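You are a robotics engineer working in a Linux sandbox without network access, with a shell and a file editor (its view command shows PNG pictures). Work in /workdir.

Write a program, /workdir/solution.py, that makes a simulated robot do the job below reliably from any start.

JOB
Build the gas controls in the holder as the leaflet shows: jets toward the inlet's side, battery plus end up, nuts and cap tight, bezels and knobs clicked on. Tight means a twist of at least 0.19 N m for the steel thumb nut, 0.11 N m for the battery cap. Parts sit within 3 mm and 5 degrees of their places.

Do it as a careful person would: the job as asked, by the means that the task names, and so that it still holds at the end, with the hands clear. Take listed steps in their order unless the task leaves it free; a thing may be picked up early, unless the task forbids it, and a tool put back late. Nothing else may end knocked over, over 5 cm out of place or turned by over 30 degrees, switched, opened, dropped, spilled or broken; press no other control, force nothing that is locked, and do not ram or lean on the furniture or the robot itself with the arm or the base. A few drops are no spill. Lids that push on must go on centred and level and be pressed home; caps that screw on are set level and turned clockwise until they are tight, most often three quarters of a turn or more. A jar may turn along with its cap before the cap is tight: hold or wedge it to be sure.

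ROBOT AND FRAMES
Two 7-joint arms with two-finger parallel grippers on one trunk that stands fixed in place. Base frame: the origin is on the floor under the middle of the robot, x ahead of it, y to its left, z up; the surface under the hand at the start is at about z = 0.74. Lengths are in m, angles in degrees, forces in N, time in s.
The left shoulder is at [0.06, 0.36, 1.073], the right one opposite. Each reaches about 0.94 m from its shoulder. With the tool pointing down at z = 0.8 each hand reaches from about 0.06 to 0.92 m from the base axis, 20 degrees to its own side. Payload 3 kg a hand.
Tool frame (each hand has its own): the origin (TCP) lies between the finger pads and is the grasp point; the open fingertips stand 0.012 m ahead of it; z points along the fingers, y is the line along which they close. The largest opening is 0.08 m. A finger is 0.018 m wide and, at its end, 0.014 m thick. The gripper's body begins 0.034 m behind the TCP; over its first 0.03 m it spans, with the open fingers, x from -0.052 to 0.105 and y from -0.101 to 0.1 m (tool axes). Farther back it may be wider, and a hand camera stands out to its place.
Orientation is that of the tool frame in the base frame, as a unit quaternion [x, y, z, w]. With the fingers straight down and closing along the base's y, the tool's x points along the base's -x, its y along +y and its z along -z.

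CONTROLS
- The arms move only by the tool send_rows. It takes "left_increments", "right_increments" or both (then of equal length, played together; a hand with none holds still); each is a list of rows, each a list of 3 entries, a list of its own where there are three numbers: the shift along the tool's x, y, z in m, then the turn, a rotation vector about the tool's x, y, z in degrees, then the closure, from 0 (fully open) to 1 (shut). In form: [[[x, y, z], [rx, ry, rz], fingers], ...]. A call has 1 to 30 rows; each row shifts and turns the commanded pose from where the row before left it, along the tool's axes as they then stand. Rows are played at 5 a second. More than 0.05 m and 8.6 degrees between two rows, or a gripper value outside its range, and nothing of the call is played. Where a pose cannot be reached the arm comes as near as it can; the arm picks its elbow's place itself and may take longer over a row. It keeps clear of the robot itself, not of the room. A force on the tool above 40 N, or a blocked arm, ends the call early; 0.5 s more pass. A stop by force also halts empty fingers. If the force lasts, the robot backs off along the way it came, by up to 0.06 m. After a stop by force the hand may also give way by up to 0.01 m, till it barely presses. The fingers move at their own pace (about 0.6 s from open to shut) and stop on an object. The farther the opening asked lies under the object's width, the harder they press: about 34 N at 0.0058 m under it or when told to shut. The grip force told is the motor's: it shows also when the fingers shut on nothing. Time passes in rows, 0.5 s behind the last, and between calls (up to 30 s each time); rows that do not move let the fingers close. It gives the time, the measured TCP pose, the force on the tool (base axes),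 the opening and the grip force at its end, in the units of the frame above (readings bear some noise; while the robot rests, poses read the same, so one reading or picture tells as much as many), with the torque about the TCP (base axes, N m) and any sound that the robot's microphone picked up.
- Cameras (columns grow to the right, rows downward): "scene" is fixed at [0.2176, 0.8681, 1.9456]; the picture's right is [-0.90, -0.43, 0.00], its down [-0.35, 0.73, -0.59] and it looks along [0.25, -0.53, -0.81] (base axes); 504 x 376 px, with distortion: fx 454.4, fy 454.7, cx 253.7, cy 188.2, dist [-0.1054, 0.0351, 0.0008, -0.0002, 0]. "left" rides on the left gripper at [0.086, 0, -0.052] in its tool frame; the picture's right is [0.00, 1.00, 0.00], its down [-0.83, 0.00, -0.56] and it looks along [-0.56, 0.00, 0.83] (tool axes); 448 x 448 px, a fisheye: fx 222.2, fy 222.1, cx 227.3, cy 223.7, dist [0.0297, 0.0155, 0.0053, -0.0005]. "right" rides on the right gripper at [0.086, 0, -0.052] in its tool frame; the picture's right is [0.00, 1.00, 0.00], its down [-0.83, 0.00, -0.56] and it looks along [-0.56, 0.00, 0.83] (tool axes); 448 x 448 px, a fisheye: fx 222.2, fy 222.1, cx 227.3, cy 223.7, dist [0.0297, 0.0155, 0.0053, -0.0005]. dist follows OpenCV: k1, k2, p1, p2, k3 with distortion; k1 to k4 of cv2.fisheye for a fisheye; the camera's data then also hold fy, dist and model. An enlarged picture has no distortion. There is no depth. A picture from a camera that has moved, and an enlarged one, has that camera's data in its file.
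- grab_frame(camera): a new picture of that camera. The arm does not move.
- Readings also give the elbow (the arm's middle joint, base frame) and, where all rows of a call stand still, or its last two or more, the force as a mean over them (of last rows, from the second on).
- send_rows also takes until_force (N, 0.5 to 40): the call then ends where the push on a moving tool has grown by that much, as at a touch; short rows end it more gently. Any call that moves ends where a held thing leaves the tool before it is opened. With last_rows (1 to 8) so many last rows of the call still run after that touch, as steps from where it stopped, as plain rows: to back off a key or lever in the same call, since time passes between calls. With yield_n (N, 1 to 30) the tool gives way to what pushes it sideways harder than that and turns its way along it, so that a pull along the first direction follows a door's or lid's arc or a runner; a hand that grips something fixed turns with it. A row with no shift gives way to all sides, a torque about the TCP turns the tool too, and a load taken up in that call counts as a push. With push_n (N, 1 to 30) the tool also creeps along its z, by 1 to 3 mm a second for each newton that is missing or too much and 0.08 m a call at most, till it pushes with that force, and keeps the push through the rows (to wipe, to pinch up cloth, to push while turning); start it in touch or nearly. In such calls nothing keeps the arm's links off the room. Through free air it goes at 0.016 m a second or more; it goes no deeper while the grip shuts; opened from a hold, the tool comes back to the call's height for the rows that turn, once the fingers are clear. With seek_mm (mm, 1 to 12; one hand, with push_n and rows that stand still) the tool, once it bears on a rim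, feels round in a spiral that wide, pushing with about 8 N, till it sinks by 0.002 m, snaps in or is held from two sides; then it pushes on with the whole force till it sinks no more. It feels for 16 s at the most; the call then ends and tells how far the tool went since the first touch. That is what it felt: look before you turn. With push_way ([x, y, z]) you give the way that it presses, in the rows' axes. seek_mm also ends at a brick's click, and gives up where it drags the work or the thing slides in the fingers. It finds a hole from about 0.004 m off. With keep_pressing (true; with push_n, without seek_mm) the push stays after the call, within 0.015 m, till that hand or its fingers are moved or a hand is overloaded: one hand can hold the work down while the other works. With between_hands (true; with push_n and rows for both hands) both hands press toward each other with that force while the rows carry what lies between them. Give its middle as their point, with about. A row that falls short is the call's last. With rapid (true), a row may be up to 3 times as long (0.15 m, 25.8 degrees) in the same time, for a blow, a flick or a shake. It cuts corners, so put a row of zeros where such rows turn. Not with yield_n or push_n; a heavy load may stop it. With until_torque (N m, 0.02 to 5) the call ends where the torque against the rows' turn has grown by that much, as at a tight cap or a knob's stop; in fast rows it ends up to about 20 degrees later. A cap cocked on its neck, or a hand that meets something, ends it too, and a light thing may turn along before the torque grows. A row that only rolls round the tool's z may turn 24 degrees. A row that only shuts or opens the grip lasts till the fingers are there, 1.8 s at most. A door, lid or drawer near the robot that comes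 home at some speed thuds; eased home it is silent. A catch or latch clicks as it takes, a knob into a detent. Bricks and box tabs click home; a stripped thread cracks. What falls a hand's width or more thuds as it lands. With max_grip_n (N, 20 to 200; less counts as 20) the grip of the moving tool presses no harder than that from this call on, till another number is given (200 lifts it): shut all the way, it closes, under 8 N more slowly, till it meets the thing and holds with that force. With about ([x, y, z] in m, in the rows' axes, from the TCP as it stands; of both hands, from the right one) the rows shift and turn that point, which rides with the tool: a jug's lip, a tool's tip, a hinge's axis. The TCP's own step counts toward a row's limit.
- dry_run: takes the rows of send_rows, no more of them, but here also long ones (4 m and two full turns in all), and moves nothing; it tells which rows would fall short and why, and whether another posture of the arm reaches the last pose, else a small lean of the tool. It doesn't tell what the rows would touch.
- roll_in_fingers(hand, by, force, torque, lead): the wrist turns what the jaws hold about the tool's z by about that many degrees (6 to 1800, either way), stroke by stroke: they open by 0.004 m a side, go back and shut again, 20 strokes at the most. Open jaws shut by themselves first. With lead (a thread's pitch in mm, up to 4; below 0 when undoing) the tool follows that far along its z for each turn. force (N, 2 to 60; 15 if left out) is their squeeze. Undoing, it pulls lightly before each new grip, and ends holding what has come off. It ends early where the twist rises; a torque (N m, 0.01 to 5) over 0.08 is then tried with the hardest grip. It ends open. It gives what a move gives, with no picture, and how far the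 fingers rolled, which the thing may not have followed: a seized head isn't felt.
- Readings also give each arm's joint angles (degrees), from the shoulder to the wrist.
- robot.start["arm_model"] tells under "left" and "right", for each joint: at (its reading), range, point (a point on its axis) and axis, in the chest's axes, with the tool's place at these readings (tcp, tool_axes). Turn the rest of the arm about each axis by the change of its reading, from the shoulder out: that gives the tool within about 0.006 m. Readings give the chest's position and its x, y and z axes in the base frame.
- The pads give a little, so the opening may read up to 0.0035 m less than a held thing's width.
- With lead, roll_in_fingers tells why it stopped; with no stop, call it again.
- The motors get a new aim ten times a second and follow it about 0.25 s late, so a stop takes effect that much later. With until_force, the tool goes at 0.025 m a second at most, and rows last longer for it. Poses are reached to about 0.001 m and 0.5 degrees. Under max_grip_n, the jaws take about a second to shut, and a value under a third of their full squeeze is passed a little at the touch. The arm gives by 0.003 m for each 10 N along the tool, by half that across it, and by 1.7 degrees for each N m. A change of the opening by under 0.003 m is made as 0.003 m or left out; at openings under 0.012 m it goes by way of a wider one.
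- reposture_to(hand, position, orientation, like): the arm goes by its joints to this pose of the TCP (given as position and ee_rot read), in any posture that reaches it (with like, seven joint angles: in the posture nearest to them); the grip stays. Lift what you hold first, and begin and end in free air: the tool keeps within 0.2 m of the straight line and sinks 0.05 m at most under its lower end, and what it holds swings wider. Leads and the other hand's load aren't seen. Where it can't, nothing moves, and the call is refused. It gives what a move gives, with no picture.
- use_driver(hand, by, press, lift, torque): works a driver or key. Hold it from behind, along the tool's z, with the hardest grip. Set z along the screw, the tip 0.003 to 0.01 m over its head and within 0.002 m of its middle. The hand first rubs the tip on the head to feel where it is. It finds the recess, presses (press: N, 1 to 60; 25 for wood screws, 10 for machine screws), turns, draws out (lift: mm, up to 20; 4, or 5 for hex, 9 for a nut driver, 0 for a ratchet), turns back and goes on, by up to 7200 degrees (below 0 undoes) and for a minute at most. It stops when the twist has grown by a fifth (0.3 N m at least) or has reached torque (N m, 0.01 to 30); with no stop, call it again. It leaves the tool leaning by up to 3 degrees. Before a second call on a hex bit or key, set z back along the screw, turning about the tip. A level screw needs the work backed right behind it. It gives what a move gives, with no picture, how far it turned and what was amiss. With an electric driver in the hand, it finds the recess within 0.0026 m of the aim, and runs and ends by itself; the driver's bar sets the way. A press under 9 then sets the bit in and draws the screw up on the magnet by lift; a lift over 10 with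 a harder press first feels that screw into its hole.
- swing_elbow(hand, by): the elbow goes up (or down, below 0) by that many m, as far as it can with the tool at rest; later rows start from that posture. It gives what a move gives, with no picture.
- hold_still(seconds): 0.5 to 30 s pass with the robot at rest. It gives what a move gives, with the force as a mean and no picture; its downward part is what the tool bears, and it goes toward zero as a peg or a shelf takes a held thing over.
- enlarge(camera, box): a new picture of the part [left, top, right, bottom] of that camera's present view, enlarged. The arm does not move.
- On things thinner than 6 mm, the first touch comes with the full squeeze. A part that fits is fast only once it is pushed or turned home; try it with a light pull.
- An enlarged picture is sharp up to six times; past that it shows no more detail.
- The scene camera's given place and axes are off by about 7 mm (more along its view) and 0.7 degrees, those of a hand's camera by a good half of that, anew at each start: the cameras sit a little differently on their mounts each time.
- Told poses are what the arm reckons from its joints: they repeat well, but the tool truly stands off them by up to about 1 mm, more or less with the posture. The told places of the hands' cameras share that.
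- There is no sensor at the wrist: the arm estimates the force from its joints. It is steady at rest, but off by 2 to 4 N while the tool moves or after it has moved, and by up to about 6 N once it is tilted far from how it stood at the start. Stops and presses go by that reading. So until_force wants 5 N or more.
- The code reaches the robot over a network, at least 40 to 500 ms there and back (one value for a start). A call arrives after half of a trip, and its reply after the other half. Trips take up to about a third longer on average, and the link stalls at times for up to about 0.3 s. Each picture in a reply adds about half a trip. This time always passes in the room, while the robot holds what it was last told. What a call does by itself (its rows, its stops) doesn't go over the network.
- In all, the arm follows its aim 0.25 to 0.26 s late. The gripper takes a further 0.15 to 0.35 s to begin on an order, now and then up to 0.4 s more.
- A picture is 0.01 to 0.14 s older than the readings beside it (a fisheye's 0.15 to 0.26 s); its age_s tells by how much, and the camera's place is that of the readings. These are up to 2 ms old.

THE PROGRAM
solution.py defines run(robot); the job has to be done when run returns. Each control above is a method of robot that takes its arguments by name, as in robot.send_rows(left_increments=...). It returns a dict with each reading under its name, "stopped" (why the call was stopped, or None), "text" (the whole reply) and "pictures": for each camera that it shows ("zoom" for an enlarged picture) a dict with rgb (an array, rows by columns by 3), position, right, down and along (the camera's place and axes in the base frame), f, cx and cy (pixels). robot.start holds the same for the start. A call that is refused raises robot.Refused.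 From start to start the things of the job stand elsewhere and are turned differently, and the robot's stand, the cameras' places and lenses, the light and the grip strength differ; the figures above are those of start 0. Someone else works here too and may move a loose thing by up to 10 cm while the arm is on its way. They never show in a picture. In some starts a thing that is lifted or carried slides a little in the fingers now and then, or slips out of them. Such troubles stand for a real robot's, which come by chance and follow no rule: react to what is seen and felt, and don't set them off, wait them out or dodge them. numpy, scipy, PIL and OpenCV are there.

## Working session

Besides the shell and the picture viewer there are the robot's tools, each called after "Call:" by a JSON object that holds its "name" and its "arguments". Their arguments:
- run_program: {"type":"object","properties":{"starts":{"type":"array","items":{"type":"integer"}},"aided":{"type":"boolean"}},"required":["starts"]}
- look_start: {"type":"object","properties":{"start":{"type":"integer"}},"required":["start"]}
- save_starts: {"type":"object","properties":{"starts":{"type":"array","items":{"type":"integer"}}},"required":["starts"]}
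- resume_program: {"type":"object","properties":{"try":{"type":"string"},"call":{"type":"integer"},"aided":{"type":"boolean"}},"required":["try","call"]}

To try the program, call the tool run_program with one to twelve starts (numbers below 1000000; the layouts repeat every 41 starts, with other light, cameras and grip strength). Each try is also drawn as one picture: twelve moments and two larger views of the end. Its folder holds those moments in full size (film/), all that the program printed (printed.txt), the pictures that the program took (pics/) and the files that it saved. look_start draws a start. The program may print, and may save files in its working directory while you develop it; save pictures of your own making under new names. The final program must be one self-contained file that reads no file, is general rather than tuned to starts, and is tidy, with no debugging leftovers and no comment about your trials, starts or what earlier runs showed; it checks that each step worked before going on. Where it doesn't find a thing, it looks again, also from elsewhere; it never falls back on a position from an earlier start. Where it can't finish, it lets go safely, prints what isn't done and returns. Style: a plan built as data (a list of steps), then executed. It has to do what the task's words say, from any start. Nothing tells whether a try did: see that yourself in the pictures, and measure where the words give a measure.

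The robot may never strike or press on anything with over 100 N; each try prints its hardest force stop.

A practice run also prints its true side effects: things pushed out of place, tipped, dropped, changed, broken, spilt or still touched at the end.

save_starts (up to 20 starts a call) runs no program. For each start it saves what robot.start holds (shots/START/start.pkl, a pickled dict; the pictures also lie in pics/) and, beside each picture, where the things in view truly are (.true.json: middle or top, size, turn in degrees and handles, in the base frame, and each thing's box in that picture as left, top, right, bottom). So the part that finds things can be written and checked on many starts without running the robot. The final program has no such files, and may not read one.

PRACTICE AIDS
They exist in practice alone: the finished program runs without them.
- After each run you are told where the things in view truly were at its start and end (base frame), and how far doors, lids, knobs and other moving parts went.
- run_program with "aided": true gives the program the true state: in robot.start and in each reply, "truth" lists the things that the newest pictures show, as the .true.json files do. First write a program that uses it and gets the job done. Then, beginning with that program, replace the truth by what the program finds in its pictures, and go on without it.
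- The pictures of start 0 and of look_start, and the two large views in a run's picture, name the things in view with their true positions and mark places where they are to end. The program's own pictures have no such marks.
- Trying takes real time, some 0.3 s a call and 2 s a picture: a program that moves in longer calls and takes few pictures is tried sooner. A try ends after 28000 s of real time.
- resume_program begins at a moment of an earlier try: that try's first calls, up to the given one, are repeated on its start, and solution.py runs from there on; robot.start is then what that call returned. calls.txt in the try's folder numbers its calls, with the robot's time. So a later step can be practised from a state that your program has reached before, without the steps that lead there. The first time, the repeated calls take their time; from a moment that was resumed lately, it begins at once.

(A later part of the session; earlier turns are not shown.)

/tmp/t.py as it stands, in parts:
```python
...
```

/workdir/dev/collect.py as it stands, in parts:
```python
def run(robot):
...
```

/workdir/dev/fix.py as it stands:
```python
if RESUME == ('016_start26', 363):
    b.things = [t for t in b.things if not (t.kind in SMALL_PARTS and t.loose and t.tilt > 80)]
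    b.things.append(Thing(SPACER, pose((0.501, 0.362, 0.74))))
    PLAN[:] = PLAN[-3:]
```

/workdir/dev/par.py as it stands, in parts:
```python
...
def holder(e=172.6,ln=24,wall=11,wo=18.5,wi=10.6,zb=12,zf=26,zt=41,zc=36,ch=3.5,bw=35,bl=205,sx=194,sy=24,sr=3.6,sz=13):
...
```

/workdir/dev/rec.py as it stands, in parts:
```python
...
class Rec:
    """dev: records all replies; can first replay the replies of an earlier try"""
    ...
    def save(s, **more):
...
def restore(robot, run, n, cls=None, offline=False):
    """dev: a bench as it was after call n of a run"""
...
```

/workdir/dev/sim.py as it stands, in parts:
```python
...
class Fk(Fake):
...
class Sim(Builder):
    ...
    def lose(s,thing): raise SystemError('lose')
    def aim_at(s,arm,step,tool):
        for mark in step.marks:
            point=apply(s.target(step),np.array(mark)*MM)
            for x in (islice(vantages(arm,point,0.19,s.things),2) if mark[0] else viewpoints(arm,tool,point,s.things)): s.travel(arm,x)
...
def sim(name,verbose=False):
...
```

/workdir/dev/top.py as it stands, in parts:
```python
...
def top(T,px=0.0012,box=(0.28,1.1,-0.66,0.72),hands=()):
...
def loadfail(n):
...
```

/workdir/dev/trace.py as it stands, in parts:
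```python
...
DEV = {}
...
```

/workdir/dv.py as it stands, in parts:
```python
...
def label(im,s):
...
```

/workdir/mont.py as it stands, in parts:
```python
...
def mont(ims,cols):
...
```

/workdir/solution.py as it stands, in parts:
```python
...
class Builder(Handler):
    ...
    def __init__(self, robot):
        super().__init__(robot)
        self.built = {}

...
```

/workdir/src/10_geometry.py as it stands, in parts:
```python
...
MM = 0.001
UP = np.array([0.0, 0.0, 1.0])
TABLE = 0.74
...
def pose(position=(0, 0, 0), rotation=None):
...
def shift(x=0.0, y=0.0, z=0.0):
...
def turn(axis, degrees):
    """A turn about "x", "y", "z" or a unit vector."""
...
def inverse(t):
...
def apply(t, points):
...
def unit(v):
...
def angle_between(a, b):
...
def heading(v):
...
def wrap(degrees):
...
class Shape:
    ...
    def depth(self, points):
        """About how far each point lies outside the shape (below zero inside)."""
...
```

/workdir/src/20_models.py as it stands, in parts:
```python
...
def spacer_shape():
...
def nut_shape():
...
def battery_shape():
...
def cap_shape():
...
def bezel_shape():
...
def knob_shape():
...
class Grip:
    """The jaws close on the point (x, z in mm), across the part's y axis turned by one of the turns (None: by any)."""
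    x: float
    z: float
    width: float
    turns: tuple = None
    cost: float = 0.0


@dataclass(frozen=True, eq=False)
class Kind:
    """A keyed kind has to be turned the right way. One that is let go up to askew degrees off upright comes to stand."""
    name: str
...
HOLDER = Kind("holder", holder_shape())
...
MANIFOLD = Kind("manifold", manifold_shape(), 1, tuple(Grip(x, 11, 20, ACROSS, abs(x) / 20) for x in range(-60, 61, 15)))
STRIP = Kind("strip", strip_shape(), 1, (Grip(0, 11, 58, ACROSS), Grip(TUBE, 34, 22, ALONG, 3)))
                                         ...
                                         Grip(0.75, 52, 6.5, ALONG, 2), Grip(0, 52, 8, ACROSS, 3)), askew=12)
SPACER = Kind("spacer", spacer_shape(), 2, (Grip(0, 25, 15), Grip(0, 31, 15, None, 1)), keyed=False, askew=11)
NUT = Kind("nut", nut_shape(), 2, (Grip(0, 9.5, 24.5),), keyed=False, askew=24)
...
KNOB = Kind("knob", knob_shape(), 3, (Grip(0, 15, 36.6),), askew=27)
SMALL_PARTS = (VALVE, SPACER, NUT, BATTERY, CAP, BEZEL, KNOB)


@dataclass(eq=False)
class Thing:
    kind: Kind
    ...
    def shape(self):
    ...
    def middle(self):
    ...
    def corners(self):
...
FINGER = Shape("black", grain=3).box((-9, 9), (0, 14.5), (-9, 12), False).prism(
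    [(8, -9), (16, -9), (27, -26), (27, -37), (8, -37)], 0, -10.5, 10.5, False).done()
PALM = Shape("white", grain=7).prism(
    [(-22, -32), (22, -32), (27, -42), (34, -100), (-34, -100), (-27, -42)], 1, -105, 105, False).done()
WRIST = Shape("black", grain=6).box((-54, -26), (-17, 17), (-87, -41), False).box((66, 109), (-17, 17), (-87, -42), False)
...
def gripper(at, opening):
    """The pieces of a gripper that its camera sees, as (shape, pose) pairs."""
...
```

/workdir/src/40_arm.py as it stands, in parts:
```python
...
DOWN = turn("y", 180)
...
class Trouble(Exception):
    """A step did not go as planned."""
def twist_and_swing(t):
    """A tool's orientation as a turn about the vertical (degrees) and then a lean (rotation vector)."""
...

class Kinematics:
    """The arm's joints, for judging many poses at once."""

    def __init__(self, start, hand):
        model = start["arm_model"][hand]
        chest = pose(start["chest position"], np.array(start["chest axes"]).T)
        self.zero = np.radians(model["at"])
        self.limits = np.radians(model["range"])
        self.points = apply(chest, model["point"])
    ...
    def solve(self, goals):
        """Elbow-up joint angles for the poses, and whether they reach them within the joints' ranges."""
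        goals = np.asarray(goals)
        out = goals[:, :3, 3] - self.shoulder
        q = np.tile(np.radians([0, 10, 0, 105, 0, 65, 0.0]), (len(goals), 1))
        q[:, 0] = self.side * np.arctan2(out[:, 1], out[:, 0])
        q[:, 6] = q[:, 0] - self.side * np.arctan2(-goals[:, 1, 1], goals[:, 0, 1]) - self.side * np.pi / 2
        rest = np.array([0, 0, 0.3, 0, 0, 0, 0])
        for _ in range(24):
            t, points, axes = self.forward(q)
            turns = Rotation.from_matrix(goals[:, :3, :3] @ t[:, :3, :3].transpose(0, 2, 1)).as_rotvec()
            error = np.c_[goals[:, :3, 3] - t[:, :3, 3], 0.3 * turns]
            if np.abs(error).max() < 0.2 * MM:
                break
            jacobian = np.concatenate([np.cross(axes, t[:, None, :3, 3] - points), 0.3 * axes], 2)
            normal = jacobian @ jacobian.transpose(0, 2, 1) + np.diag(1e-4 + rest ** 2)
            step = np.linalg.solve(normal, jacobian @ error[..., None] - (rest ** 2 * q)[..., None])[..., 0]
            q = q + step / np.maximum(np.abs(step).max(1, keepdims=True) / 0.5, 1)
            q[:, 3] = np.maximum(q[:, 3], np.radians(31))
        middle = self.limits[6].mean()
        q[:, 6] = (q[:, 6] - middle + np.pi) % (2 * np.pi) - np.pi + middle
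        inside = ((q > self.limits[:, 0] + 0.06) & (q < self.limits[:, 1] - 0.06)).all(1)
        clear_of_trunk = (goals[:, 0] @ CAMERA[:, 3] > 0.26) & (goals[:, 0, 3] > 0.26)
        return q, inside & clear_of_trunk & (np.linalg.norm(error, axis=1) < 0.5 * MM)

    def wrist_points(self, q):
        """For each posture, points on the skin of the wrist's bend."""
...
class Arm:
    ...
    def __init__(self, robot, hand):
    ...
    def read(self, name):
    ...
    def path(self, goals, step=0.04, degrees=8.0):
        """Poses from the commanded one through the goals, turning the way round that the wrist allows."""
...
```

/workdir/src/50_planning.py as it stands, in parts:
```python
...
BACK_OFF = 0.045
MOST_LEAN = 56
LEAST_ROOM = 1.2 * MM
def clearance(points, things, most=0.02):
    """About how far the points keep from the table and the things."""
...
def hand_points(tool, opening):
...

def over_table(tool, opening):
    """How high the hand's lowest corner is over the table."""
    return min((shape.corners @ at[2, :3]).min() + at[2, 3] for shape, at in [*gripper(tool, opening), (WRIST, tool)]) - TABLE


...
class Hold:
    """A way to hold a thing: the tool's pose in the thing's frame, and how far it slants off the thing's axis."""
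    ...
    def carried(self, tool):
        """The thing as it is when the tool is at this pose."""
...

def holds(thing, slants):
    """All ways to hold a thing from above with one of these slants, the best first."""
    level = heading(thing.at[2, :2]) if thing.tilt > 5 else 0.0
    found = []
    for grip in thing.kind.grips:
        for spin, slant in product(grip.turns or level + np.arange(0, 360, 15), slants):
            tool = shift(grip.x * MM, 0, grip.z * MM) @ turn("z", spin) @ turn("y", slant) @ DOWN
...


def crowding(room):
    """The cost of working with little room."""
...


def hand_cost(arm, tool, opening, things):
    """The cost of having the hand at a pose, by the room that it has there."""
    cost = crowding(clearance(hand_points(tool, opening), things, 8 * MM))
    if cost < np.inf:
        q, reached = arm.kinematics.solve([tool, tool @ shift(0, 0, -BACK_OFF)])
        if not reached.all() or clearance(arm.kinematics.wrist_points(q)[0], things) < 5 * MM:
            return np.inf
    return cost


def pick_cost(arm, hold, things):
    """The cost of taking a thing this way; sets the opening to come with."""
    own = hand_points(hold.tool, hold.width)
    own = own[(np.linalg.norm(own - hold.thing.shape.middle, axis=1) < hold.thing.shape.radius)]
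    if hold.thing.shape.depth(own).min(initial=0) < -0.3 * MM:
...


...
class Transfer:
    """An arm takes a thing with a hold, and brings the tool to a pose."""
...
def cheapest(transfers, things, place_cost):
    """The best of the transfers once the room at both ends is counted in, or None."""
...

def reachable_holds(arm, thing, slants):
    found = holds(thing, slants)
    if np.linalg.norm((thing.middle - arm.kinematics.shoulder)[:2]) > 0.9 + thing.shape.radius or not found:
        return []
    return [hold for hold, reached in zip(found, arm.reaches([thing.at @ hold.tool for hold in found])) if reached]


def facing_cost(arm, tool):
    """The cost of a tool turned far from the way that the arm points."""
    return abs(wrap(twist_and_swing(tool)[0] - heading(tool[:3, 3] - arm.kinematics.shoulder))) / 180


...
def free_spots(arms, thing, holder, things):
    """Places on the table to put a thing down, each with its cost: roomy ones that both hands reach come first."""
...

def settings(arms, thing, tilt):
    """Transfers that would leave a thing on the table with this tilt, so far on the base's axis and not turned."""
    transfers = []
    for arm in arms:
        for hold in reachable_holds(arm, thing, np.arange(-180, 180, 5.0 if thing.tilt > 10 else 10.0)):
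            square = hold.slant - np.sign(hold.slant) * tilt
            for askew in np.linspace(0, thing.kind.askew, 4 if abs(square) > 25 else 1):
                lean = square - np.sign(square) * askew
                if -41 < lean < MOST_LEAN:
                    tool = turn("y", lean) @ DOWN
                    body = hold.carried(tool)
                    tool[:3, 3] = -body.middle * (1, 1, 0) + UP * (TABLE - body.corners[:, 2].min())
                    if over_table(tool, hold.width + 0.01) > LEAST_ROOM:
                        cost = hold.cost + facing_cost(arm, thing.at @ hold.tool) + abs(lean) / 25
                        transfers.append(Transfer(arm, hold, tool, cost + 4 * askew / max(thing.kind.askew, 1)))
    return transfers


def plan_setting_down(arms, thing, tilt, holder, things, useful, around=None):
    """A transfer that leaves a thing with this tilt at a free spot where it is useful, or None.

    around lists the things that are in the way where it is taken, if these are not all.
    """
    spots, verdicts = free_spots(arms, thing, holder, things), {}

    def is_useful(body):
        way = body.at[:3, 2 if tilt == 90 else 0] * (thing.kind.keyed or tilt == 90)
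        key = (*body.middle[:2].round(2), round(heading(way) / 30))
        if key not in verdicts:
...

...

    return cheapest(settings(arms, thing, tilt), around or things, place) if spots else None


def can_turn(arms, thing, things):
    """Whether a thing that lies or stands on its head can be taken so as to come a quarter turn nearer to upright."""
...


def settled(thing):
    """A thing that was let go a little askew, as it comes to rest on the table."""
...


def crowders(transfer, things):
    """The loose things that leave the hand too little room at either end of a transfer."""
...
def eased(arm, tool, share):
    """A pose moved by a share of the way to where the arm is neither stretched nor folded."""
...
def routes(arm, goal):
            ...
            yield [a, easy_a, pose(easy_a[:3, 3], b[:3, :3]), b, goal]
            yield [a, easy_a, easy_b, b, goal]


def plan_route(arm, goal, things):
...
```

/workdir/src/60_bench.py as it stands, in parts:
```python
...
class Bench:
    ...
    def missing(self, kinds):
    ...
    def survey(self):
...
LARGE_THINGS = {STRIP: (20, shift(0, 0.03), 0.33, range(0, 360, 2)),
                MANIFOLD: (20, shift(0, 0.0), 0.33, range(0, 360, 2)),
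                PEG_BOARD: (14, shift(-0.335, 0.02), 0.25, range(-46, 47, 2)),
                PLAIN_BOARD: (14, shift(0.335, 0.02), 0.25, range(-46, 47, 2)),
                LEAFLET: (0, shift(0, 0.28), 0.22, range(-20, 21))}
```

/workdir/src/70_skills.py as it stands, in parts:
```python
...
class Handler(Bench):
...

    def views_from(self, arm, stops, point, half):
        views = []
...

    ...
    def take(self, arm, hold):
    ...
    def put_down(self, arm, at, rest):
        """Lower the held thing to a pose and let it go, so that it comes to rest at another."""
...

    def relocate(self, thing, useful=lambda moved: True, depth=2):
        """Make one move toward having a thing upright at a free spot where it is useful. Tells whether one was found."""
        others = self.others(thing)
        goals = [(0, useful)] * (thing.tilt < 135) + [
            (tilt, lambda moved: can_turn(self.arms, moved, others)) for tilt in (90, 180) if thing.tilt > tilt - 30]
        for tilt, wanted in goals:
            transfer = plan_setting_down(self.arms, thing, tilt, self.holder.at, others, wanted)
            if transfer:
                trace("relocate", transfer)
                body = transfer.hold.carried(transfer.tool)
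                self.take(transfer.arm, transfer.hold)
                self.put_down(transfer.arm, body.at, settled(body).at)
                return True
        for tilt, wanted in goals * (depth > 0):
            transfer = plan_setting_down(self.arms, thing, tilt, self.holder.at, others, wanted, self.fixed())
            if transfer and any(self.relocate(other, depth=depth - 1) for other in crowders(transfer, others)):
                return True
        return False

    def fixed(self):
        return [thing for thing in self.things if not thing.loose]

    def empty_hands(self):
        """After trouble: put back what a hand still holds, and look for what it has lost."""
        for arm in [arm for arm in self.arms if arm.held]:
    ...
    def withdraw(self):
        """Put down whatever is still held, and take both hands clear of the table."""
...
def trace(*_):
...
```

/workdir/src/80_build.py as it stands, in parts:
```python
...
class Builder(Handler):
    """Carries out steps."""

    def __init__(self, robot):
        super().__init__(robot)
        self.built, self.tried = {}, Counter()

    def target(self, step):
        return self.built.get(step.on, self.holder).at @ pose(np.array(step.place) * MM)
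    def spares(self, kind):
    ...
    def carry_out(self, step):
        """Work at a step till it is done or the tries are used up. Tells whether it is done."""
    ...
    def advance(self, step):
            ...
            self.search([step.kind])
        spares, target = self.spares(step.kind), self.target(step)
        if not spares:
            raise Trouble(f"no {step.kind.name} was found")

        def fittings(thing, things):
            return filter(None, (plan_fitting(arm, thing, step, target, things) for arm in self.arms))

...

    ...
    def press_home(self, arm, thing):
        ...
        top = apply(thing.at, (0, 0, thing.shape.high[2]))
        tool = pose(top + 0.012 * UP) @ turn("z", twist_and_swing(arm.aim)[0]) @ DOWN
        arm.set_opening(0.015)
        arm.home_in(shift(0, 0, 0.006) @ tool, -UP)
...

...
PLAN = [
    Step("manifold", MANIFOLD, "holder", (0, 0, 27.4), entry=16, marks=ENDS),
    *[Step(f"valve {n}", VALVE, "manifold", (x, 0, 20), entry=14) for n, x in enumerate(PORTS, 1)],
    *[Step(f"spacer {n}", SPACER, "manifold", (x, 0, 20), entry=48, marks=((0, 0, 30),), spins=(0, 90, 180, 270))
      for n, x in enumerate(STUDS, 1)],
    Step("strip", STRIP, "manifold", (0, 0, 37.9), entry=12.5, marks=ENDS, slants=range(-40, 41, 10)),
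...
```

```bash
cd /workdir && python3 - <<'E'
p='src/40_arm.py'; s=open(p).read()
s=s.replace('''        clear_of_trunk = (goals''','''        inside &= (q[:, 5] > np.radians(8)) & (np.abs(q[:, 4]) < np.radians(110))
        clear_of_trunk = (goals''')
s=s.replace('''whether they reach them within the joints' ranges."""''','''whether they reach them within the joints' ranges, with a bent wrist."""''')
open(p,'w').write(s)

p='src/20_models.py'; s=open(p).read()
s=s.replace('''(None: by any)."""
    x: float
    z: float
    width: float
    turns: tuple = None
    cost: float = 0.0
''','''(None: by any).

    An endwise grip closes along the part's axis. It only serves to move a part that lies on its side.
    """
    x: float
    z: float
    width: float
    turns: tuple = None
    cost: float = 0.0
    endwise: bool = False
''')
a=s.index('SPACER = Kind'); b=s.index('SMALL_PARTS =')
s=s[:a]+'''SPACER = Kind("spacer", spacer_shape(), 2, (Grip(0, 25, 15), Grip(0, 31, 15, cost=1), Grip(0, 18, 15, cost=2), Grip(0, 6, 15, cost=3),
                                            Grip(0, 18, 36, cost=3, endwise=True)), keyed=False, askew=11)
NUT = Kind("nut", nut_shape(), 2, (Grip(0, 9.5, 24.5), Grip(0, 7.5, 15, cost=3, endwise=True)), keyed=False, askew=24)
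BATTERY = Kind("battery", battery_shape(), 1, (Grip(0, 42, 14.2), Grip(0, 25, 14.2, cost=4),
                                               Grip(0, 25.2, 50.4, cost=4, endwise=True)), keyed=False, askew=7)
CAP = Kind("cap", cap_shape(), 1, (Grip(0, 12, 30),), keyed=False, askew=24)
BEZEL = Kind("bezel", bezel_shape(), 3, (Grip(0, 8.5, 48.6),), keyed=False, askew=12)
KNOB = Kind("knob", knob_shape(), 3, (Grip(0, 15, 36.6), Grip(0, 13.3, 26.6, cost=3, endwise=True)), askew=27)
'''+s[b:]
open(p,'w').write(s)

p='src/50_planning.py'; s=open(p).read()
a=s.index('def holds('); b=s.index('def crowding')
s=s[:a]+'''def holds(thing, slants, endwise=False):
    """All ways to hold a thing from above with one of these slants, and if asked endwise too."""
    level = heading(thing.at[2, :2]) if thing.tilt > 5 else 0.0
    found = []
    for grip in [grip for grip in thing.kind.grips if endwise or not grip.endwise]:
        for spin, slant in product(grip.turns or level + np.arange(0, 360, 15), (90, -90) if grip.endwise else slants):
            tool = shift(grip.x * MM, 0, grip.z * MM) @ turn("z", spin) @ turn("y", slant) @ DOWN @ turn("z", 90 * grip.endwise)
            _, roll, rise = (thing.at @ tool)[2, :3]
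            lean = np.degrees(np.arccos(np.clip(-rise, -1, 1)))
            if lean < MOST_LEAN and abs(roll) < 0.45:
                cost = grip.cost + lean / 25 + abs(roll) * 6
                out = unit(thing.at[2, :3] - tool[:3, 1] * roll) if slant else UP
                room = over_table(thing.at @ tool, grip.width * MM + 0.007)
                found += [Hold(thing, pose(out * higher * MM) @ tool, grip.width * MM, slant, cost + extra)
                          for higher, extra in ((0, 0), (3, 0.3), (5.5, 0.8), (8, 2), (10, 4))
                          if room + higher * MM * (thing.at[2, :3] @ out) > LEAST_ROOM]
    return found


'''+s[b:]
s=s.replace('''def reachable_holds(arm, thing, slants):
    found = holds(thing, slants)
    if np.linalg.norm((thing.middle - arm.kinematics.shoulder)[:2]) > 0.9 + thing.shape.radius or not found:
        return []
''','''def reachable_holds(arm, thing, slants, endwise=False):
    in_range = np.linalg.norm((thing.middle - arm.kinematics.shoulder)[:2]) < 0.9 + thing.shape.radius
    found = holds(thing, slants, endwise) if in_range else []
    if not found:
        return []
''')
a=s.index('def settings('); b=s.index('def plan_setting_down')
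s=s[:a]+'''def settings(arms, thing, tilt):
    """Transfers that leave a thing on the table with this tilt (None: as it is), so far on the base's axis."""
    transfers = []
    for arm in arms:
        for hold in reachable_holds(arm, thing, np.arange(-180, 180, 5.0 if thing.tilt > 10 else 10.0), tilt is None):
            if tilt is None:
                tools = [(0.0, thing.at @ hold.tool)]
            else:
                square = hold.slant - np.sign(hold.slant) * tilt
                tools = [(4 * share, turn("y", square - np.sign(square) * share * thing.kind.askew) @ DOWN)
                         for share in np.linspace(0, 1, 4 if abs(square) > 25 else 1)]
            for extra, tool in tools:
                lean = angle_between(tool[:3, 2], -UP)
                if lean < MOST_LEAN:
                    body = hold.carried(tool)
                    tool[:3, 3] += -body.middle * (1, 1, 0) + UP * (TABLE - body.corners[:, 2].min())
                    if over_table(tool, hold.width + 0.01) > LEAST_ROOM:
                        cost = hold.cost + facing_cost(arm, thing.at @ hold.tool) + lean / 25 + extra
                        transfers.append(Transfer(arm, hold, tool, cost))
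    return transfers


'''+s[b:]
s=s.replace('''"""A transfer that leaves a thing with this tilt at a free spot where it is useful, or None.''','''"""A transfer that leaves a thing with this tilt (None: as it is) at a free spot where it is useful, or None.''')
s=s.replace('''        way = body.at[:3, 2 if tilt == 90 else 0] * (thing.kind.keyed or tilt == 90)
''','''        way = body.at[:3, 2] if abs(body.tilt - 90) < 45 else body.at[:3, 0] * thing.kind.keyed
''')
a=s.index('def can_turn'); b=s.index('def settled')
s=s[:a]+'''def can_set(arms, thing, tilt, things):
    """Whether a thing can be taken, with room to spare, in a way that allows to leave it with this tilt."""
    transfers = sorted(settings(arms, thing, tilt), key=lambda transfer: transfer.cost)
    return any(pick_cost(t.arm, t.hold, things) < 3 for t in transfers[:240:3])


'''+s[b:]
s=s.replace('''            yield [a, easy_a, easy_b, b, goal]
''','''            yield [a, easy_a, easy_b, b, goal]
        yield [a, upright(eased(arm, a, 1.0)), upright(eased(arm, b, 1.0)), b, goal]
''')
open(p,'w').write(s)

p='src/40_arm.py'; s=open(p).read()
s=s.replace('''class Kinematics:''','''def upright(tool):
    """A tool's pose without its lean."""
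    return pose(tool[:3, 3]) @ turn("z", twist_and_swing(tool)[0]) @ DOWN


class Kinematics:''')
open(p,'w').write(s)

p='src/70_skills.py'; s=open(p).read()
a=s.index('    def relocate'); b=s.index('    def fixed')
s=s[:a]+'''    def relocate(self, thing, useful=lambda moved: True, depth=2):
        """Make one move toward having a thing upright at a free spot where it is useful. Tells whether one was found."""
        others = self.others(thing)

        def can_turn(moved):
            return can_set(self.arms, moved, 90 * (moved.tilt > 135), others)

        goals = [(0, useful) if thing.tilt < 135 else (90, can_turn)] + [(None, can_turn)] * (thing.tilt > 60)
        for tilt, wanted in sorted(goals, key=lambda goal: self.tried[thing, goal[0]]):
            transfer = plan_setting_down(self.arms, thing, tilt, self.holder.at, others, wanted)
            if transfer:
                trace("relocate", transfer)
                self.tried[thing, tilt] += 1
                body = transfer.hold.carried(transfer.tool)
                self.take(transfer.arm, transfer.hold)
                self.put_down(transfer.arm, body.at, settled(body).at)
                return True
        for tilt, wanted in goals * (depth > 0):
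            transfer = plan_setting_down(self.arms, thing, tilt, self.holder.at, others, wanted, self.fixed())
            if transfer and any(self.relocate(other, depth=depth - 1) for other in crowders(transfer, others)):
                return True
        return False

'''+s[b:]
s=s.replace('''    def views_from(''','''    def __init__(self, robot):
        super().__init__(robot)
        self.tried = Counter()

    def views_from(''')
open(p,'w').write(s)

p='src/80_build.py'; s=open(p).read()
s=s.replace("self.built, self.tried = {}, Counter()","self.built = {}")
s=s.replace('''        tool = pose(top + 0.012 * UP) @ turn("z", twist_and_swing(arm.aim)[0]) @ DOWN
''','''        tool = upright(pose(top + 0.012 * UP, arm.aim[:3, :3]))
''')
s=s.replace('''        spares, target = self.spares(step.kind), self.target(step)
        if not spares:
            raise Trouble(f"no {step.kind.name} was found")
''','''        spares, target = self.spares(step.kind), self.target(step)
        if not spares:
            raise Trouble(f"no {step.kind.name} was found")
        if step.kind in (MANIFOLD, STRIP) and any(self.relocate(thing) for thing in self.shut_in_later(step)):
            return
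''')
s=s.replace('''    def aim_at(''','''    def shut_in_later(self, step):
        """The small parts that the work from this step on would leave no room to take."""
        future, things = {"holder": self.holder, **self.built}, self.fixed()
        for later in PLAN[PLAN.index(step):]:
            if later.kind in SMALL_PARTS:
                for thing in self.spares(later.kind):
                    if not can_set(self.arms, thing, None if thing.tilt > 60 else 0, things):
                        yield thing
            future[later.name] = Thing(later.kind, future[later.on].at @ pose(np.array(later.place) * MM))
            things.append(future[later.name])

    def aim_at(''')
open(p,'w').write(s)
E
(./py dev/sim.py lay:1 lay:5 lay:6 lay:10 lay:16 > /tmp/s0.txt 2>&1 &) ; timeout 560 ./py dev/sim.py lay:18 lay:24 lay:26 lay:27 lay:28 2>&1 | cut -c1-400; cut -c1-400 /tmp/s0.txt
```

```text
lay:18 ok reloc 6 rows 3129 235s 
lay:1 ok reloc 5 rows 3116 231s 
lay:5 ok reloc 9 rows 3636 146s 
lay:6 FAIL valve 2 [(array([ 0.429, -0.071,  0.767]), 90), (array([0.431, 0.199, 0.752]), 90)] reloc 9 rows 1379 89s {'valve 2: no clear way for the left hand': 4}
```

```bash
cd /workdir && pkill -f dev/sim.py; python3 - <<'E'
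p='src/80_build.py'; s=open(p).read()
a=s.index('    def shut_in_later'); b=s.index('    def aim_at')
s=s[:a]+'''    def shut_in_later(self, step):
        """The small parts near the holder that the work from this step on would leave no room to take."""
        future, in_the_way = {"holder": self.holder, **self.built}, {}
        for later in PLAN[PLAN.index(step):]:
            in_the_way[later.kind] = self.fixed() + list(future.values())
            future[later.name] = Thing(later.kind, future[later.on].at @ pose(np.array(later.place) * MM))
        for thing in [thing for kind in SMALL_PARTS for thing in self.spares(kind) if kind in in_the_way]:
            if clearance(thing.corners + 0.04 * UP, [self.holder], 0.1) < 0.1:
                if not can_set(self.arms, thing, None if thing.tilt > 60 else 0, in_the_way[thing.kind]):
                    yield thing

'''+s[b:]
s=s.replace("if clearance(thing.corners + 0.04 * UP, [self.holder], 0.1) < 0.1:","if HOLDER.shape.depth(apply(inverse(self.holder.at), thing.corners)).min() < 0.08:")
open(p,'w').write(s)
E
tail -7 /tmp/sim_lay6.txt; ./py /tmp/t.py lay:6 2>&1 | cut -c1-700
```

```text
R valve l c3.9 from [0.551 0.467 0.752] t90 z42 sl90 lean 1 -> [0.43 0.2  0.75] t90 lean 1 [71s]
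R valve l c10.2 from [0.431 0.199 0.752] t90 z52 sl-45 lean 45 -> [0.43 0.2  0.78] t0 lean 45 [72s]
R valve l c10.2 from [0.431 0.199 0.752] t90 z52 sl-45 lean 45 -> [0.43 0.2  0.78] t0 lean 45 [75s]
R valve r c3.5 from [0.431 0.199 0.752] t90 z42 sl90 lean 1 -> [0.43 0.2  0.75] t90 lean 1 [80s]
R valve l c10.3 from [0.431 0.199 0.752] t90 z52 sl-45 lean 45 -> [0.43 0.2  0.78] t0 lean 45 [82s]
R valve r c3.5 from [0.431 0.199 0.752] t90 z42 sl90 lean 1 -> [0.43 0.2  0.75] t90 lean 1 [86s]
R valve l c10.3 from [0.431 0.199 0.752] t90 z52 sl-45 lean 45 -> [0.43 0.2  0.78] t0 lean 45 [88s]
['advance', '<genexpr>', 'relocate', 'put_down', 'travel'] left held True
   [0.433 0.169 0.798] twist -109 [ 43. -14.   0.] room 20.0 [ 40.  23.   0. 137. -53.  55. -24.]
   [0.42  0.207 0.831] twist 30 [ 22. -39.   0.] room 20.0 [  32.    7.    0.  156. -100.   39. -204.]
   58:u[49 56]b[][] 59:u[50 57]b[][] 61:u[51 59]b[][] 63:u[52 61]b[][] 60:u[50 58]b[][] 60:u[49 58]b[][] 63:u[52 61]b[][] 65:u[53 63]b[][] 63:u[50 61]b[][] 126:u[117 124]b[][] 112:u[ 37 100]b[][] 114:u[ 38 102]b[][] 116:u[ 40 104]b[][] 201:u[ 52 189]b[][] 114:u[ 38 102]b[][] 113:u[ 38 101]b[][]
lay:6 FAIL valve 2 [(array([ 0.429, -0.071,  0.767]), 90), (array([0.431, 0.199, 0.752]), 90)] reloc 4 rows 746 71s 
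```

```bash
cd /workdir && python3 - <<'E'
p='src/50_planning.py'; s=open(p).read()
a=s.index('def hand_cost'); b=s.index('def pick_cost')
s=s[:a]+'''def hand_cost(arm, tool, opening, things):
    """The cost of having the hand at a pose, by the room that it has there and by how freely the arm moves there."""
    cost = crowding(clearance(hand_points(tool, opening), things, 8 * MM))
    if cost == np.inf:
        return cost
    q, reached = arm.kinematics.solve([tool, tool @ shift(0, 0, -BACK_OFF), shift(0, 0, 0.045) @ tool, shift(0, 0, 0.11) @ tool])
    if not reached[:3].all() or clearance(arm.kinematics.wrist_points(q)[0], things) < 5 * MM:
        return np.inf
    return cost + 3 * (not reached[3]) + max(0.0, np.degrees(abs(q[0, 4])) - 60) / 20


'''+s[b:]
open(p,'w').write(s)
E
(./py dev/sim.py lay:6 lay:10 lay:16 lay:1 lay:5 > /tmp/s0.txt 2>&1 &) ; timeout 570 ./py dev/sim.py lay:24 lay:26 lay:27 lay:28 lay:18 2>&1 | cut -c1-400; cut -c1-400 /tmp/s0.txt
```

```text
lay:6 ok reloc 9 rows 3481 116s 
lay:10 FAIL knob 3 [(array([ 0.736, -0.475,  0.753]), 180)] reloc 6 rows 2993 124s 
lay:16 FAIL knob 3 [(array([ 0.854, -0.297,  0.759]), 90)] reloc 5 rows 2935 280s 
```

```bash
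cd /workdir && pkill -f dev/sim.py; cat > /tmp/p.py <<'E'
from dev.sim import *
from dev.top import *
import cProfile,pstats
for n,k,tilt in(('lay10',KNOB,90),('lay16',KNOB,0)):
    T,b,s=loadfail(n); r=Fk(s); B=Sim(r); th=[t for t in T if t.loose and t.kind is k][0]; others=[t for t in T if t is not th]
    for tl in (tilt,None):
        t0=time.time(); S=settings(B.arms,th,tl); t1=time.time(); c=[pick_cost(t.arm,t.hold,others) for t in sorted(S,key=lambda t:t.cost)[:300]]
        print(n,tl,len(S),'%.1f s'%(t1-t0),'picks ok',np.isfinite(c).sum(),'%.1f s'%(time.time()-t1),sorted({(t.arm.hand,round(t.hold.slant),round(angle_between(t.tool[:3,2],-UP))) for t in S})[:12] if tl is not None else '')
    m=Thing(k,turn('y',90)); m.at[:3,3]=(0.47,0,0.76)
    t0=time.time(); print('can_set',can_set(B.arms,m,0,others),time.time()-t0,len(settings(B.arms,m,0)))
cProfile.run('can_set(B.arms,m,0,others)','/tmp/prof'); pstats.Stats('/tmp/prof').sort_stats('cumtime').print_stats(12)
cv2.imwrite('v/a.png',mont([label(top(loadfail(n)[0],0.002),n) for n in ('lay10','lay16')],2))
E
./py /tmp/p.py 2>&1 | cut -c1-330 | grep -v "^$"
```

```text
lay10 90 632 1.4 s picks ok 0 0.2 s [('right', -145, 28), ('right', -140, 23), ('right', -140, 32), ('right', -135, 18), ('right', -135, 27), ('right', -130, 13), ('right', -130, 22), ('right', -130, 31), ('right', 150, 33), ('right', 150, 42), ('right', 150, 51), ('right', 155, 38)]
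lay10 None 1002 1.1 s picks ok 0 0.2 s 
can_set False 0.9759039878845215 372
lay16 0 0 0.3 s picks ok 0 0.0 s []
lay16 None 150 0.4 s picks ok 75 1.2 s 
can_set True 0.9685788154602051 372
Fri Dec 25 07:35:19 2026    /tmp/prof
         470194 function calls in 1.331 seconds
   Ordered by: cumulative time
   List reduced from 160 to 12 due to restriction <12>
   ncalls  tottime  percall  cumtime  percall filename:lineno(function)
        1    0.000    0.000    1.332    1.332 {built-in method builtins.exec}
        1    0.001    0.001    1.332    1.332 <string>:1(<module>)
        1    0.000    0.000    1.331    1.331 /workdir/src/50_planning.py:226(can_set)
        1    0.059    0.059    1.292    1.292 /workdir/src/50_planning.py:172(settings)
        2    0.002    0.001    0.617    0.308 /workdir/src/50_planning.py:129(reachable_holds)
        2    0.105    0.053    0.501    0.250 /workdir/src/50_planning.py:52(holds)
    15518    0.104    0.000    0.472    0.000 /workdir/src/10_geometry.py:35(turn)
      372    0.003    0.000    0.206    0.001 /workdir/src/50_planning.py:137(facing_cost)
      372    0.005    0.000    0.200    0.001 /workdir/src/40_arm.py:14(twist_and_swing)
    22778    0.062    0.000    0.176    0.000 /workdir/src/10_geometry.py:23(pose)
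    15518    0.171    0.000    0.171    0.000 {Rodrigues}
```

```bash
cd /workdir && python3 - <<'E'
p='src/50_planning.py'; s=open(p).read()
a=s.index('def over_table'); b=s.index('@dataclass(eq=False)\nclass Hold')
s=s[:a]+'''def over_table(tools, opening):
    """How high the hand's lowest corner is over the table, at one pose or many."""
    corners = np.vstack([PALM.corners, WRIST.corners, *((FINGER.corners + (0, opening / 2, 0)) * (1, s, 1) for s in (1, -1))])
    return (tools[..., 2, :3] @ corners.T).min(-1) + tools[..., 2, 3] - TABLE


'''+s[b:]
a=s.index('def holds('); b=s.index('def crowding')
s=s[:a]+'''def holds(thing, slants, endwise=False):
    """All ways to hold a thing from above with one of these slants, and if asked endwise too."""
    level = heading(thing.at[2, :2]) if thing.tilt > 5 else 0.0
    found = []
    for grip in [grip for grip in thing.kind.grips if endwise or not grip.endwise]:
        angles = np.array(list(product(grip.turns or level + np.arange(0, 360, 15), (90, -90) if grip.endwise else slants)))
        tools = np.tile(shift(grip.x * MM, 0, grip.z * MM), (len(angles), 1, 1))
        tools[:, :3, :3] = Rotation.from_euler("ZY", angles, degrees=True).as_matrix()
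        tools = tools @ DOWN @ turn("z", 90 * grip.endwise)
        _, rolls, rises = (thing.at @ tools)[:, 2, :3].T
        leans, rooms = np.degrees(np.arccos(np.clip(-rises, -1, 1))), over_table(thing.at @ tools, grip.width * MM + 0.007)
        for i in np.flatnonzero((leans < MOST_LEAN) & (np.abs(rolls) < 0.45)):
            slant, cost = angles[i, 1], grip.cost + leans[i] / 25 + abs(rolls[i]) * 6
            out = unit(thing.at[2, :3] - tools[i, :3, 1] * rolls[i]) if slant else UP
            found += [Hold(thing, pose(out * higher * MM) @ tools[i], grip.width * MM, slant, cost + extra)
                      for higher, extra in ((0, 0), (3, 0.3), (5.5, 0.8), (8, 2), (10, 4))
                      if rooms[i] + higher * MM * (thing.at[2, :3] @ out) > LEAST_ROOM]
    return found


'''+s[b:]
s=s.replace("abs(wrap(twist_and_swing(tool)[0] - heading(tool[:3, 3] - arm.kinematics.shoulder))) / 180","abs(wrap(heading(tool[:3, 1]) - 90 - heading(tool[:3, 3] - arm.kinematics.shoulder))) / 180")
a=s.index('def settings('); b=s.index('def plan_setting_down')
s=s[:a]+'''def settings(arm, thing, tilt):
    """Transfers that leave a thing on the table with this tilt (None: as it is), so far on the base's axis."""
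    slants = np.arange(-180, 180, 10.0 if thing.tilt < 10 or tilt is None else 5.0)
    if tilt is not None:
        slants = slants[np.abs(np.abs(slants) - tilt) < MOST_LEAN + thing.kind.askew]
    transfers = []
    for hold in reachable_holds(arm, thing, slants, tilt is None):
        if tilt is None:
            tools = [(0.0, thing.at @ hold.tool)]
        else:
            square = hold.slant - np.sign(hold.slant) * tilt
            tools = [(4 * share, turn("y", square - np.sign(square) * share * thing.kind.askew) @ DOWN)
                     for share in (0, 0.33, 0.67, 1) if share == 0 or abs(square) > 25]
        cost, corners = hold.cost + facing_cost(arm, thing.at @ hold.tool), apply(inverse(hold.tool), thing.shape.corners)
        for extra, tool in tools:
            lean = angle_between(tool[:3, 2], -UP)
            tool[:3, 3] = *-tool[:2, :3] @ corners.mean(0), TABLE - (corners @ tool[2, :3]).min()
            if lean < MOST_LEAN and over_table(tool, hold.width + 0.01) > LEAST_ROOM:
                transfers.append(Transfer(arm, hold, tool, cost + lean / 25 + extra))
                break
    return transfers


'''+s[b:]
s=s.replace("    return cheapest(settings(arms, thing, tilt), around or things, place) if spots else None","    return cheapest([t for arm in arms if spots for t in settings(arm, thing, tilt)], around or things, place)")
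a=s.index('def can_set'); b=s.index('def settled')
s=s[:a]+'''def can_set(arms, thing, tilt, things):
    """Whether a thing can be taken, with room to spare, in a way that allows to leave it with this tilt."""
    return any(pick_cost(arm, transfer.hold, things) < 3
               for arm in arms for transfer in sorted(settings(arm, thing, tilt), key=lambda t: t.cost)[:400])


'''+s[b:]
s=s.replace('''    own = hand_points(hold.tool, hold.width)
''','''    own = np.vstack([apply(at, shape.skin) for shape, at in gripper(hold.tool, hold.width)[1:]])
''') if 0 else s
open(p,'w').write(s)
p='src/20_models.py'; s=open(p).read()
s=s.replace("(Grip(0, 15, 36.6), Grip(0, 13.3, 26.6, cost=3, endwise=True)), askew=27)","(Grip(0, 15, 36.6), Grip(0, 6, 40.2, cost=4),\n                                      Grip(0, 13.3, 26.6, cost=3, endwise=True)), askew=27)")
open(p,'w').write(s)
E
cat > /tmp/p.py <<'E'
from dev.sim import *
from dev.top import *
import cProfile,pstats
for n,k,tilt in(('lay10',KNOB,90),('lay16',KNOB,None)):
    T,b,s=loadfail(n); r=Fk(s); B=Sim(r); th=[t for t in T if t.loose and t.kind is k][0]; others=[t for t in T if t is not th]; cnt=Counter()
    def us(m):
        v=can_set(B.arms,m,0,others); cnt[v]+=1; return v
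    t0=time.time(); t=plan_setting_down(B.arms,th,tilt,T[0].at,others,us); print(n,t and (t.cost,t.hold.slant,t.hold.width,t.tool[:3,3]),cnt,time.time()-t0,[(round(c,1),p[:2].round(2)) for c,p in free_spots(B.arms,th,T[0].at,others)])
    m=Thing(k,turn('y',90)); m.at[:3,3]=(0.47,0,0.76)
    t0=time.time(); print('can_set',can_set(B.arms,m,0,others),time.time()-t0)
    S=settings(B.arms[1],m,0); print(sorted({(round(t.hold.slant),round(angle_between(t.tool[:3,2],-UP)),round(t.hold.width*1000)) for t in S}))
E
./py /tmp/p.py 2>&1 | cut -c1-600 | grep -v "^$"
```

```text
lay10 (np.float64(10.028915887669275), np.float64(150.0), 0.04020000000000001, array([ 0.3883, -0.1286,  0.7604])) Counter({True: 2}) 4.012527227401733 [(0.0, array([ 0.38, -0.07])), (0.0, array([ 0.38, -0.13])), (np.float64(0.1), array([ 0.44, -0.13])), (np.float64(0.3), array([ 0.38, -0.19])), (np.float64(0.7), array([0.38, 0.17])), (np.float64(0.7), array([0.38, 0.11])), (np.float64(0.7), array([0.44, 0.11])), (np.float64(0.7), array([0.38, 0.05])), (np.float64(0.7), array([0.44, 0.05])), (np.float64(0.7), array([ 0.38, -0.01]))]
can_set False 4.090628623962402
[(-60, 33, 37), (-55, 28, 37), (-55, 28, 40), (-50, 23, 37), (-50, 23, 40), (-50, 32, 37), (-45, 18, 40), (-45, 27, 37), (-40, 13, 40), (-40, 22, 37), (-35, 8, 40), (-35, 26, 37), (55, 28, 40), (55, 46, 37), (60, 33, 40), (60, 51, 37), (65, 38, 40), (65, 47, 37), (70, 43, 40), (70, 52, 37), (75, 48, 37), (75, 48, 40), (80, 53, 37)]
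lay16 (np.float64(0.22443622696966514), np.float64(-90.0), 0.0366, array([ 0.4318, -0.0824,  0.76  ])) Counter({True: 1}) 0.6384820938110352 [(0.0, array([ 0.43, -0.02])), (0.0, array([ 0.43, -0.08])), (np.float64(0.0), array([ 0.49, -0.08])), (np.float64(0.1), array([ 0.43, -0.14])), (np.float64(0.6), array([ 0.49, -0.14])), (np.float64(0.7), array([0.43, 0.13])), (np.float64(0.7), array([0.43, 0.07])), (np.float64(0.7), array([0.49, 0.07])), (np.float64(0.7), array([0.49, 0.01])), (np.float64(0.8), array([ 0.43, -0.2 ]))]
can_set True 0.2254631519317627
[(-60, 33, 37), (-55, 28, 37), (-55, 28, 40), (-50, 23, 37), (-50, 23, 40), (-50, 32, 37), (-45, 18, 40), (-45, 27, 37), (-40, 13, 40), (-40, 22, 37), (-35, 8, 40), (-35, 26, 37), (55, 28, 40), (55, 46, 37), (60, 33, 40), (60, 51, 37), (65, 38, 40), (65, 47, 37), (70, 43, 40), (70, 52, 37), (75, 48, 37), (75, 48, 40), (80, 53, 37)]
```

```bash
cd /workdir && python3 - <<'E'
p='src/50_planning.py'; s=open(p).read()
s=s.replace('''            if lean < MOST_LEAN and over_table(tool, hold.width + 0.01) > LEAST_ROOM:
                transfers.append(Transfer(arm, hold, tool, cost + lean / 25 + extra))
                break
''','''            room = over_table(tool, hold.width + 0.01)
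            if lean < MOST_LEAN and room > LEAST_ROOM:
                transfers.append(Transfer(arm, hold, tool, cost + lean / 25 + extra))
                if room > 4 * MM:
                    break
''')
open(p,'w').write(s)
E
(./py dev/sim.py lay:6 lay:10 lay:16 lay:1 lay:5 > /tmp/s0.txt 2>&1 &) ; timeout 570 ./py dev/sim.py lay:24 lay:26 lay:27 lay:28 lay:18 > /tmp/s1.txt 2>&1; cut -c1-400 /tmp/s0.txt /tmp/s1.txt
```

```text
lay:6 ok reloc 9 rows 3488 89s 
lay:10 ok reloc 8 rows 3391 154s 
lay:16 ok reloc 7 rows 3319 70s 
lay:1 ok reloc 5 rows 3139 89s 
lay:5 ok reloc 9 rows 3670 54s 
lay:24 ok reloc 9 rows 3460 142s 
lay:26 ok reloc 4 rows 2941 93s 
lay:27 ok reloc 6 rows 3327 85s 
lay:28 ok reloc 5 rows 3194 77s 
lay:18 ok reloc 6 rows 3200 107s 
```

```bash
cd /workdir && cat > dev/go.py <<'E'


def run(robot):
    if RESUME: robot, b = restore(robot, *RESUME, Builder)
    else: robot = Rec(robot); b = Builder(robot)
    DEV['rec'] = robot; DEV['more'] = MORE; DEV['troubles'] = []
    if RESUME and os.path.exists('/workdir/dev/fix.py'): exec(open('/workdir/dev/fix.py').read(), globals(), locals())
    out = sys.stdout; sys.stdout = open('full.txt', 'w', buffering=1)
    def guarded(f):
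        def g(*a):
            try: return f(*a)
            except Trouble as t:
                DEV['troubles'].append(f'{robot.n} {a[0].name if a else ""}: {str(t)[:90]}'); print(robot.n, 'TROUBLE', [f.name for f in traceback.extract_tb(t.__traceback__)][1:])
                if len(DEV['troubles']) - DEV['base'] >= 4: raise SystemError('too many troubles')
                raise
        return g
    b.advance = guarded(b.advance); b.empty_hands = guarded(b.empty_hands); DEV['base'] = 0
    try:
        if not RESUME:
            b.survey(); print('missing', [k.name for k in b.missing(list(LARGE_THINGS) + list(SMALL_PARTS))])
            for t in b.things: print(t.kind.name, t.middle.round(4), 'tilt %.0f yaw %.0f' % (t.tilt, heading(t.at[:3, 0])))
        trace('mark', b)
        for step in PLAN[:UPTO]:
            if step.name not in b.built:
                DEV['base'] = len(DEV['troubles'])
                if not b.carry_out(step): print('FAILED', step.name, file=out); break
                trace('mark', b)
        b.withdraw()
    except Exception: traceback.print_exc(file=sys.stdout); traceback.print_exc(limit=-1, file=out)
    sys.stdout = out
    print('built', len(b.built), 'real %.0f' % (time.time() - robot.t0), '; '.join(DEV['troubles'])); robot.save()
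E
rm dev/fix.py; ./mkgo
(nice -n 19 ./py dev/sim.py $(for i in $(seq 0 29); do echo rnd:$i; done) > /tmp/r0.txt 2>&1 &); (sleep 120; top -b -n 1 | head -15 > /tmp/top.txt) & sleep 1
```

```text
2063 solution.py
```

Call:
{"name": "run_program", "arguments": {"starts": [1,10]}}

```text
start 1: the program ran to its end; ended at 1062 s after 460 calls; force stops 0; side effects: none; picture: runs/020_start1/film.png
truly, at the start (base frame, m): gas manifold middle [0.803, 0.062, 0.774], turned -91.0 degrees; control strip middle [0.89, 0.069, 0.762], turned -95.0 degrees; gas valve middle [0.885, 0.43, 0.779], turned 42.0 degrees; gas valve middle [0.863, 0.336, 0.779], turned -54.0 degrees; gas valve middle [0.6, 0.254, 0.752], turned 144.0 degrees; white spacer middle [0.625, 0.402, 0.758], turned 126.0 degrees; white spacer middle [0.585, 0.292, 0.758], turned 18.0 degrees; teal battery middle [0.51, -0.323, 0.765], turned 56.0 degrees; black bezel middle [0.596, 0.076, 0.747], turned -109.0 degrees; small silver knob middle [0.674, 0.132, 0.765], turned -85.0 degrees; black bezel middle [0.594, -0.17, 0.747], turned -32.0 degrees; small silver knob middle [0.829, -0.182, 0.767], turned -62.0 degrees; black bezel middle [0.912, -0.277, 0.761], turned -134.0 degrees; small silver knob middle [0.604, -0.245, 0.753], turned 153.0 degrees; steel thumb nut middle [0.747, 0.523, 0.761], turned 135.0 degrees; steel thumb nut middle [0.661, 0.49, 0.761], turned 29.0 degrees
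truly, at the end (base frame, m): gas manifold middle [0.701, 0.087, 0.801], turned -90.0 degrees; control strip middle [0.89, 0.069, 0.762], turned -95.0 degrees; gas valve middle [0.7, 0.112, 0.812], turned -90.0 degrees; gas valve middle [0.7, 0.192, 0.812], turned -90.0 degrees; gas valve middle [0.7, 0.032, 0.812], turned -90.0 degrees; white spacer middle [0.688, -0.073, 0.805], turned 33.0 degrees; white spacer middle [0.689, 0.247, 0.805], turned 114.0 degrees; teal battery middle [0.51, -0.323, 0.765], turned 56.0 degrees; black bezel middle [0.596, 0.076, 0.747], turned -109.0 degrees; small silver knob middle [0.479, 0.125, 0.753], turned -92.0 degrees; black bezel middle [0.594, -0.17, 0.747], turned -32.0 degrees; small silver knob middle [0.829, -0.182, 0.767], turned -62.0 degrees; black bezel middle [0.912, -0.277, 0.761], turned -134.0 degrees; small silver knob middle [0.604, -0.245, 0.753], turned 153.0 degrees; steel thumb nut middle [0.747, 0.523, 0.761], turned 135.0 degrees; steel thumb nut middle [0.661, 0.49, 0.761], turned 29.0 degrees
Traceback (most recent call last):
  File "solution.py", line 1001, in home_in
    raise Trouble(f"the {self.hand} hand met something")
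<run_path>.Trouble: the right hand met something

During handling of the above exception, another exception occurred:

Traceback (most recent call last):
  File "solution.py", line 2046, in g
    if len(DEV['troubles']) - DEV['base'] >= 4: raise SystemError('too many troubles')
                                                ^^^^^^^^^^^^^^^^^^^^^^^^^^^^^^^^^^^^^^
SystemError: too many troubles
built 6 real 962 402 strip: the right hand met something; 421 strip: the right hand met something; 440 strip: the right hand met something; 460 strip: the right hand met something

start 10: the program ran to its end; ended at 3233 s after 1135 calls; force stops 0; side effects: none; picture: runs/020_start10/film.png
truly, at the start (base frame, m): gas manifold middle [0.691, 0.045, 0.774], turned -86.0 degrees; control strip middle [0.794, 0.019, 0.762], turned -93.0 degrees; gas valve middle [0.628, 0.515, 0.779], turned 171.0 degrees; gas valve middle [0.782, 0.255, 0.779], turned 120.0 degrees; gas valve middle [0.753, 0.515, 0.779], turned -43.0 degrees; white spacer middle [0.588, 0.491, 0.747], turned 167.0 degrees; white spacer middle [0.594, 0.127, 0.77], turned 155.0 degrees; teal battery middle [0.522, -0.361, 0.765], turned 99.0 degrees; black bezel middle [0.83, -0.274, 0.747], turned 96.0 degrees; small silver knob middle [0.585, 0.0, 0.765], turned -99.0 degrees; black bezel middle [0.716, -0.235, 0.761], turned 79.0 degrees; small silver knob middle [0.528, -0.089, 0.753], turned 145.0 degrees; black bezel middle [0.628, -0.181, 0.761], turned -154.0 degrees; small silver knob middle [0.736, -0.475, 0.753], turned 92.0 degrees; steel thumb nut middle [0.822, 0.342, 0.747], turned -49.0 degrees; steel thumb nut middle [0.769, 0.441, 0.747], turned 4.0 degrees
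truly, at the end (base frame, m): gas manifold middle [0.601, 0.038, 0.801], turned -90.0 degrees; control strip middle [0.589, 0.037, 0.827], turned -90.0 degrees; gas valve middle [0.601, 0.063, 0.812], turned -90.0 degrees; gas valve middle [0.601, -0.017, 0.812], turned -90.0 degrees; gas valve middle [0.601, 0.143, 0.812], turned -90.0 degrees; white spacer middle [0.59, -0.122, 0.805], turned -100.0 degrees; white spacer middle [0.59, 0.198, 0.805], turned -177.0 degrees; teal battery middle [0.588, -0.078, 0.835], turned -170.0 degrees; black bezel middle [0.83, -0.274, 0.747], turned 96.0 degrees; small silver knob middle [0.38, 0.017, 0.753], turned -75.0 degrees; black bezel middle [0.716, -0.235, 0.761], turned 79.0 degrees; small silver knob middle [0.528, -0.089, 0.753], turned 145.0 degrees; black bezel middle [0.628, -0.181, 0.761], turned -154.0 degrees; small silver knob middle [0.736, -0.475, 0.753], turned 92.0 degrees; steel thumb nut middle [0.589, 0.198, 0.833], turned -162.0 degrees; steel thumb nut middle [0.589, -0.122, 0.833], turned -114.0 degrees
Traceback (most recent call last):
  File "solution.py", line 1762, in advance
    raise Trouble(f"no {step.kind.name} was found")
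<run_path>.Trouble: no battery was found

During handling of the above exception, another exception occurred:

Traceback (most recent call last):
  File "solution.py", line 2046, in g
    if len(DEV['troubles']) - DEV['base'] >= 4: raise SystemError('too many troubles')
                                                ^^^^^^^^^^^^^^^^^^^^^^^^^^^^^^^^^^^^^^
SystemError: too many troubles
built 9 real 3068 565 battery: it is not seen in its place; 744 battery: no battery was found; 936 battery: no battery was found; 1135 battery: no battery was found
```

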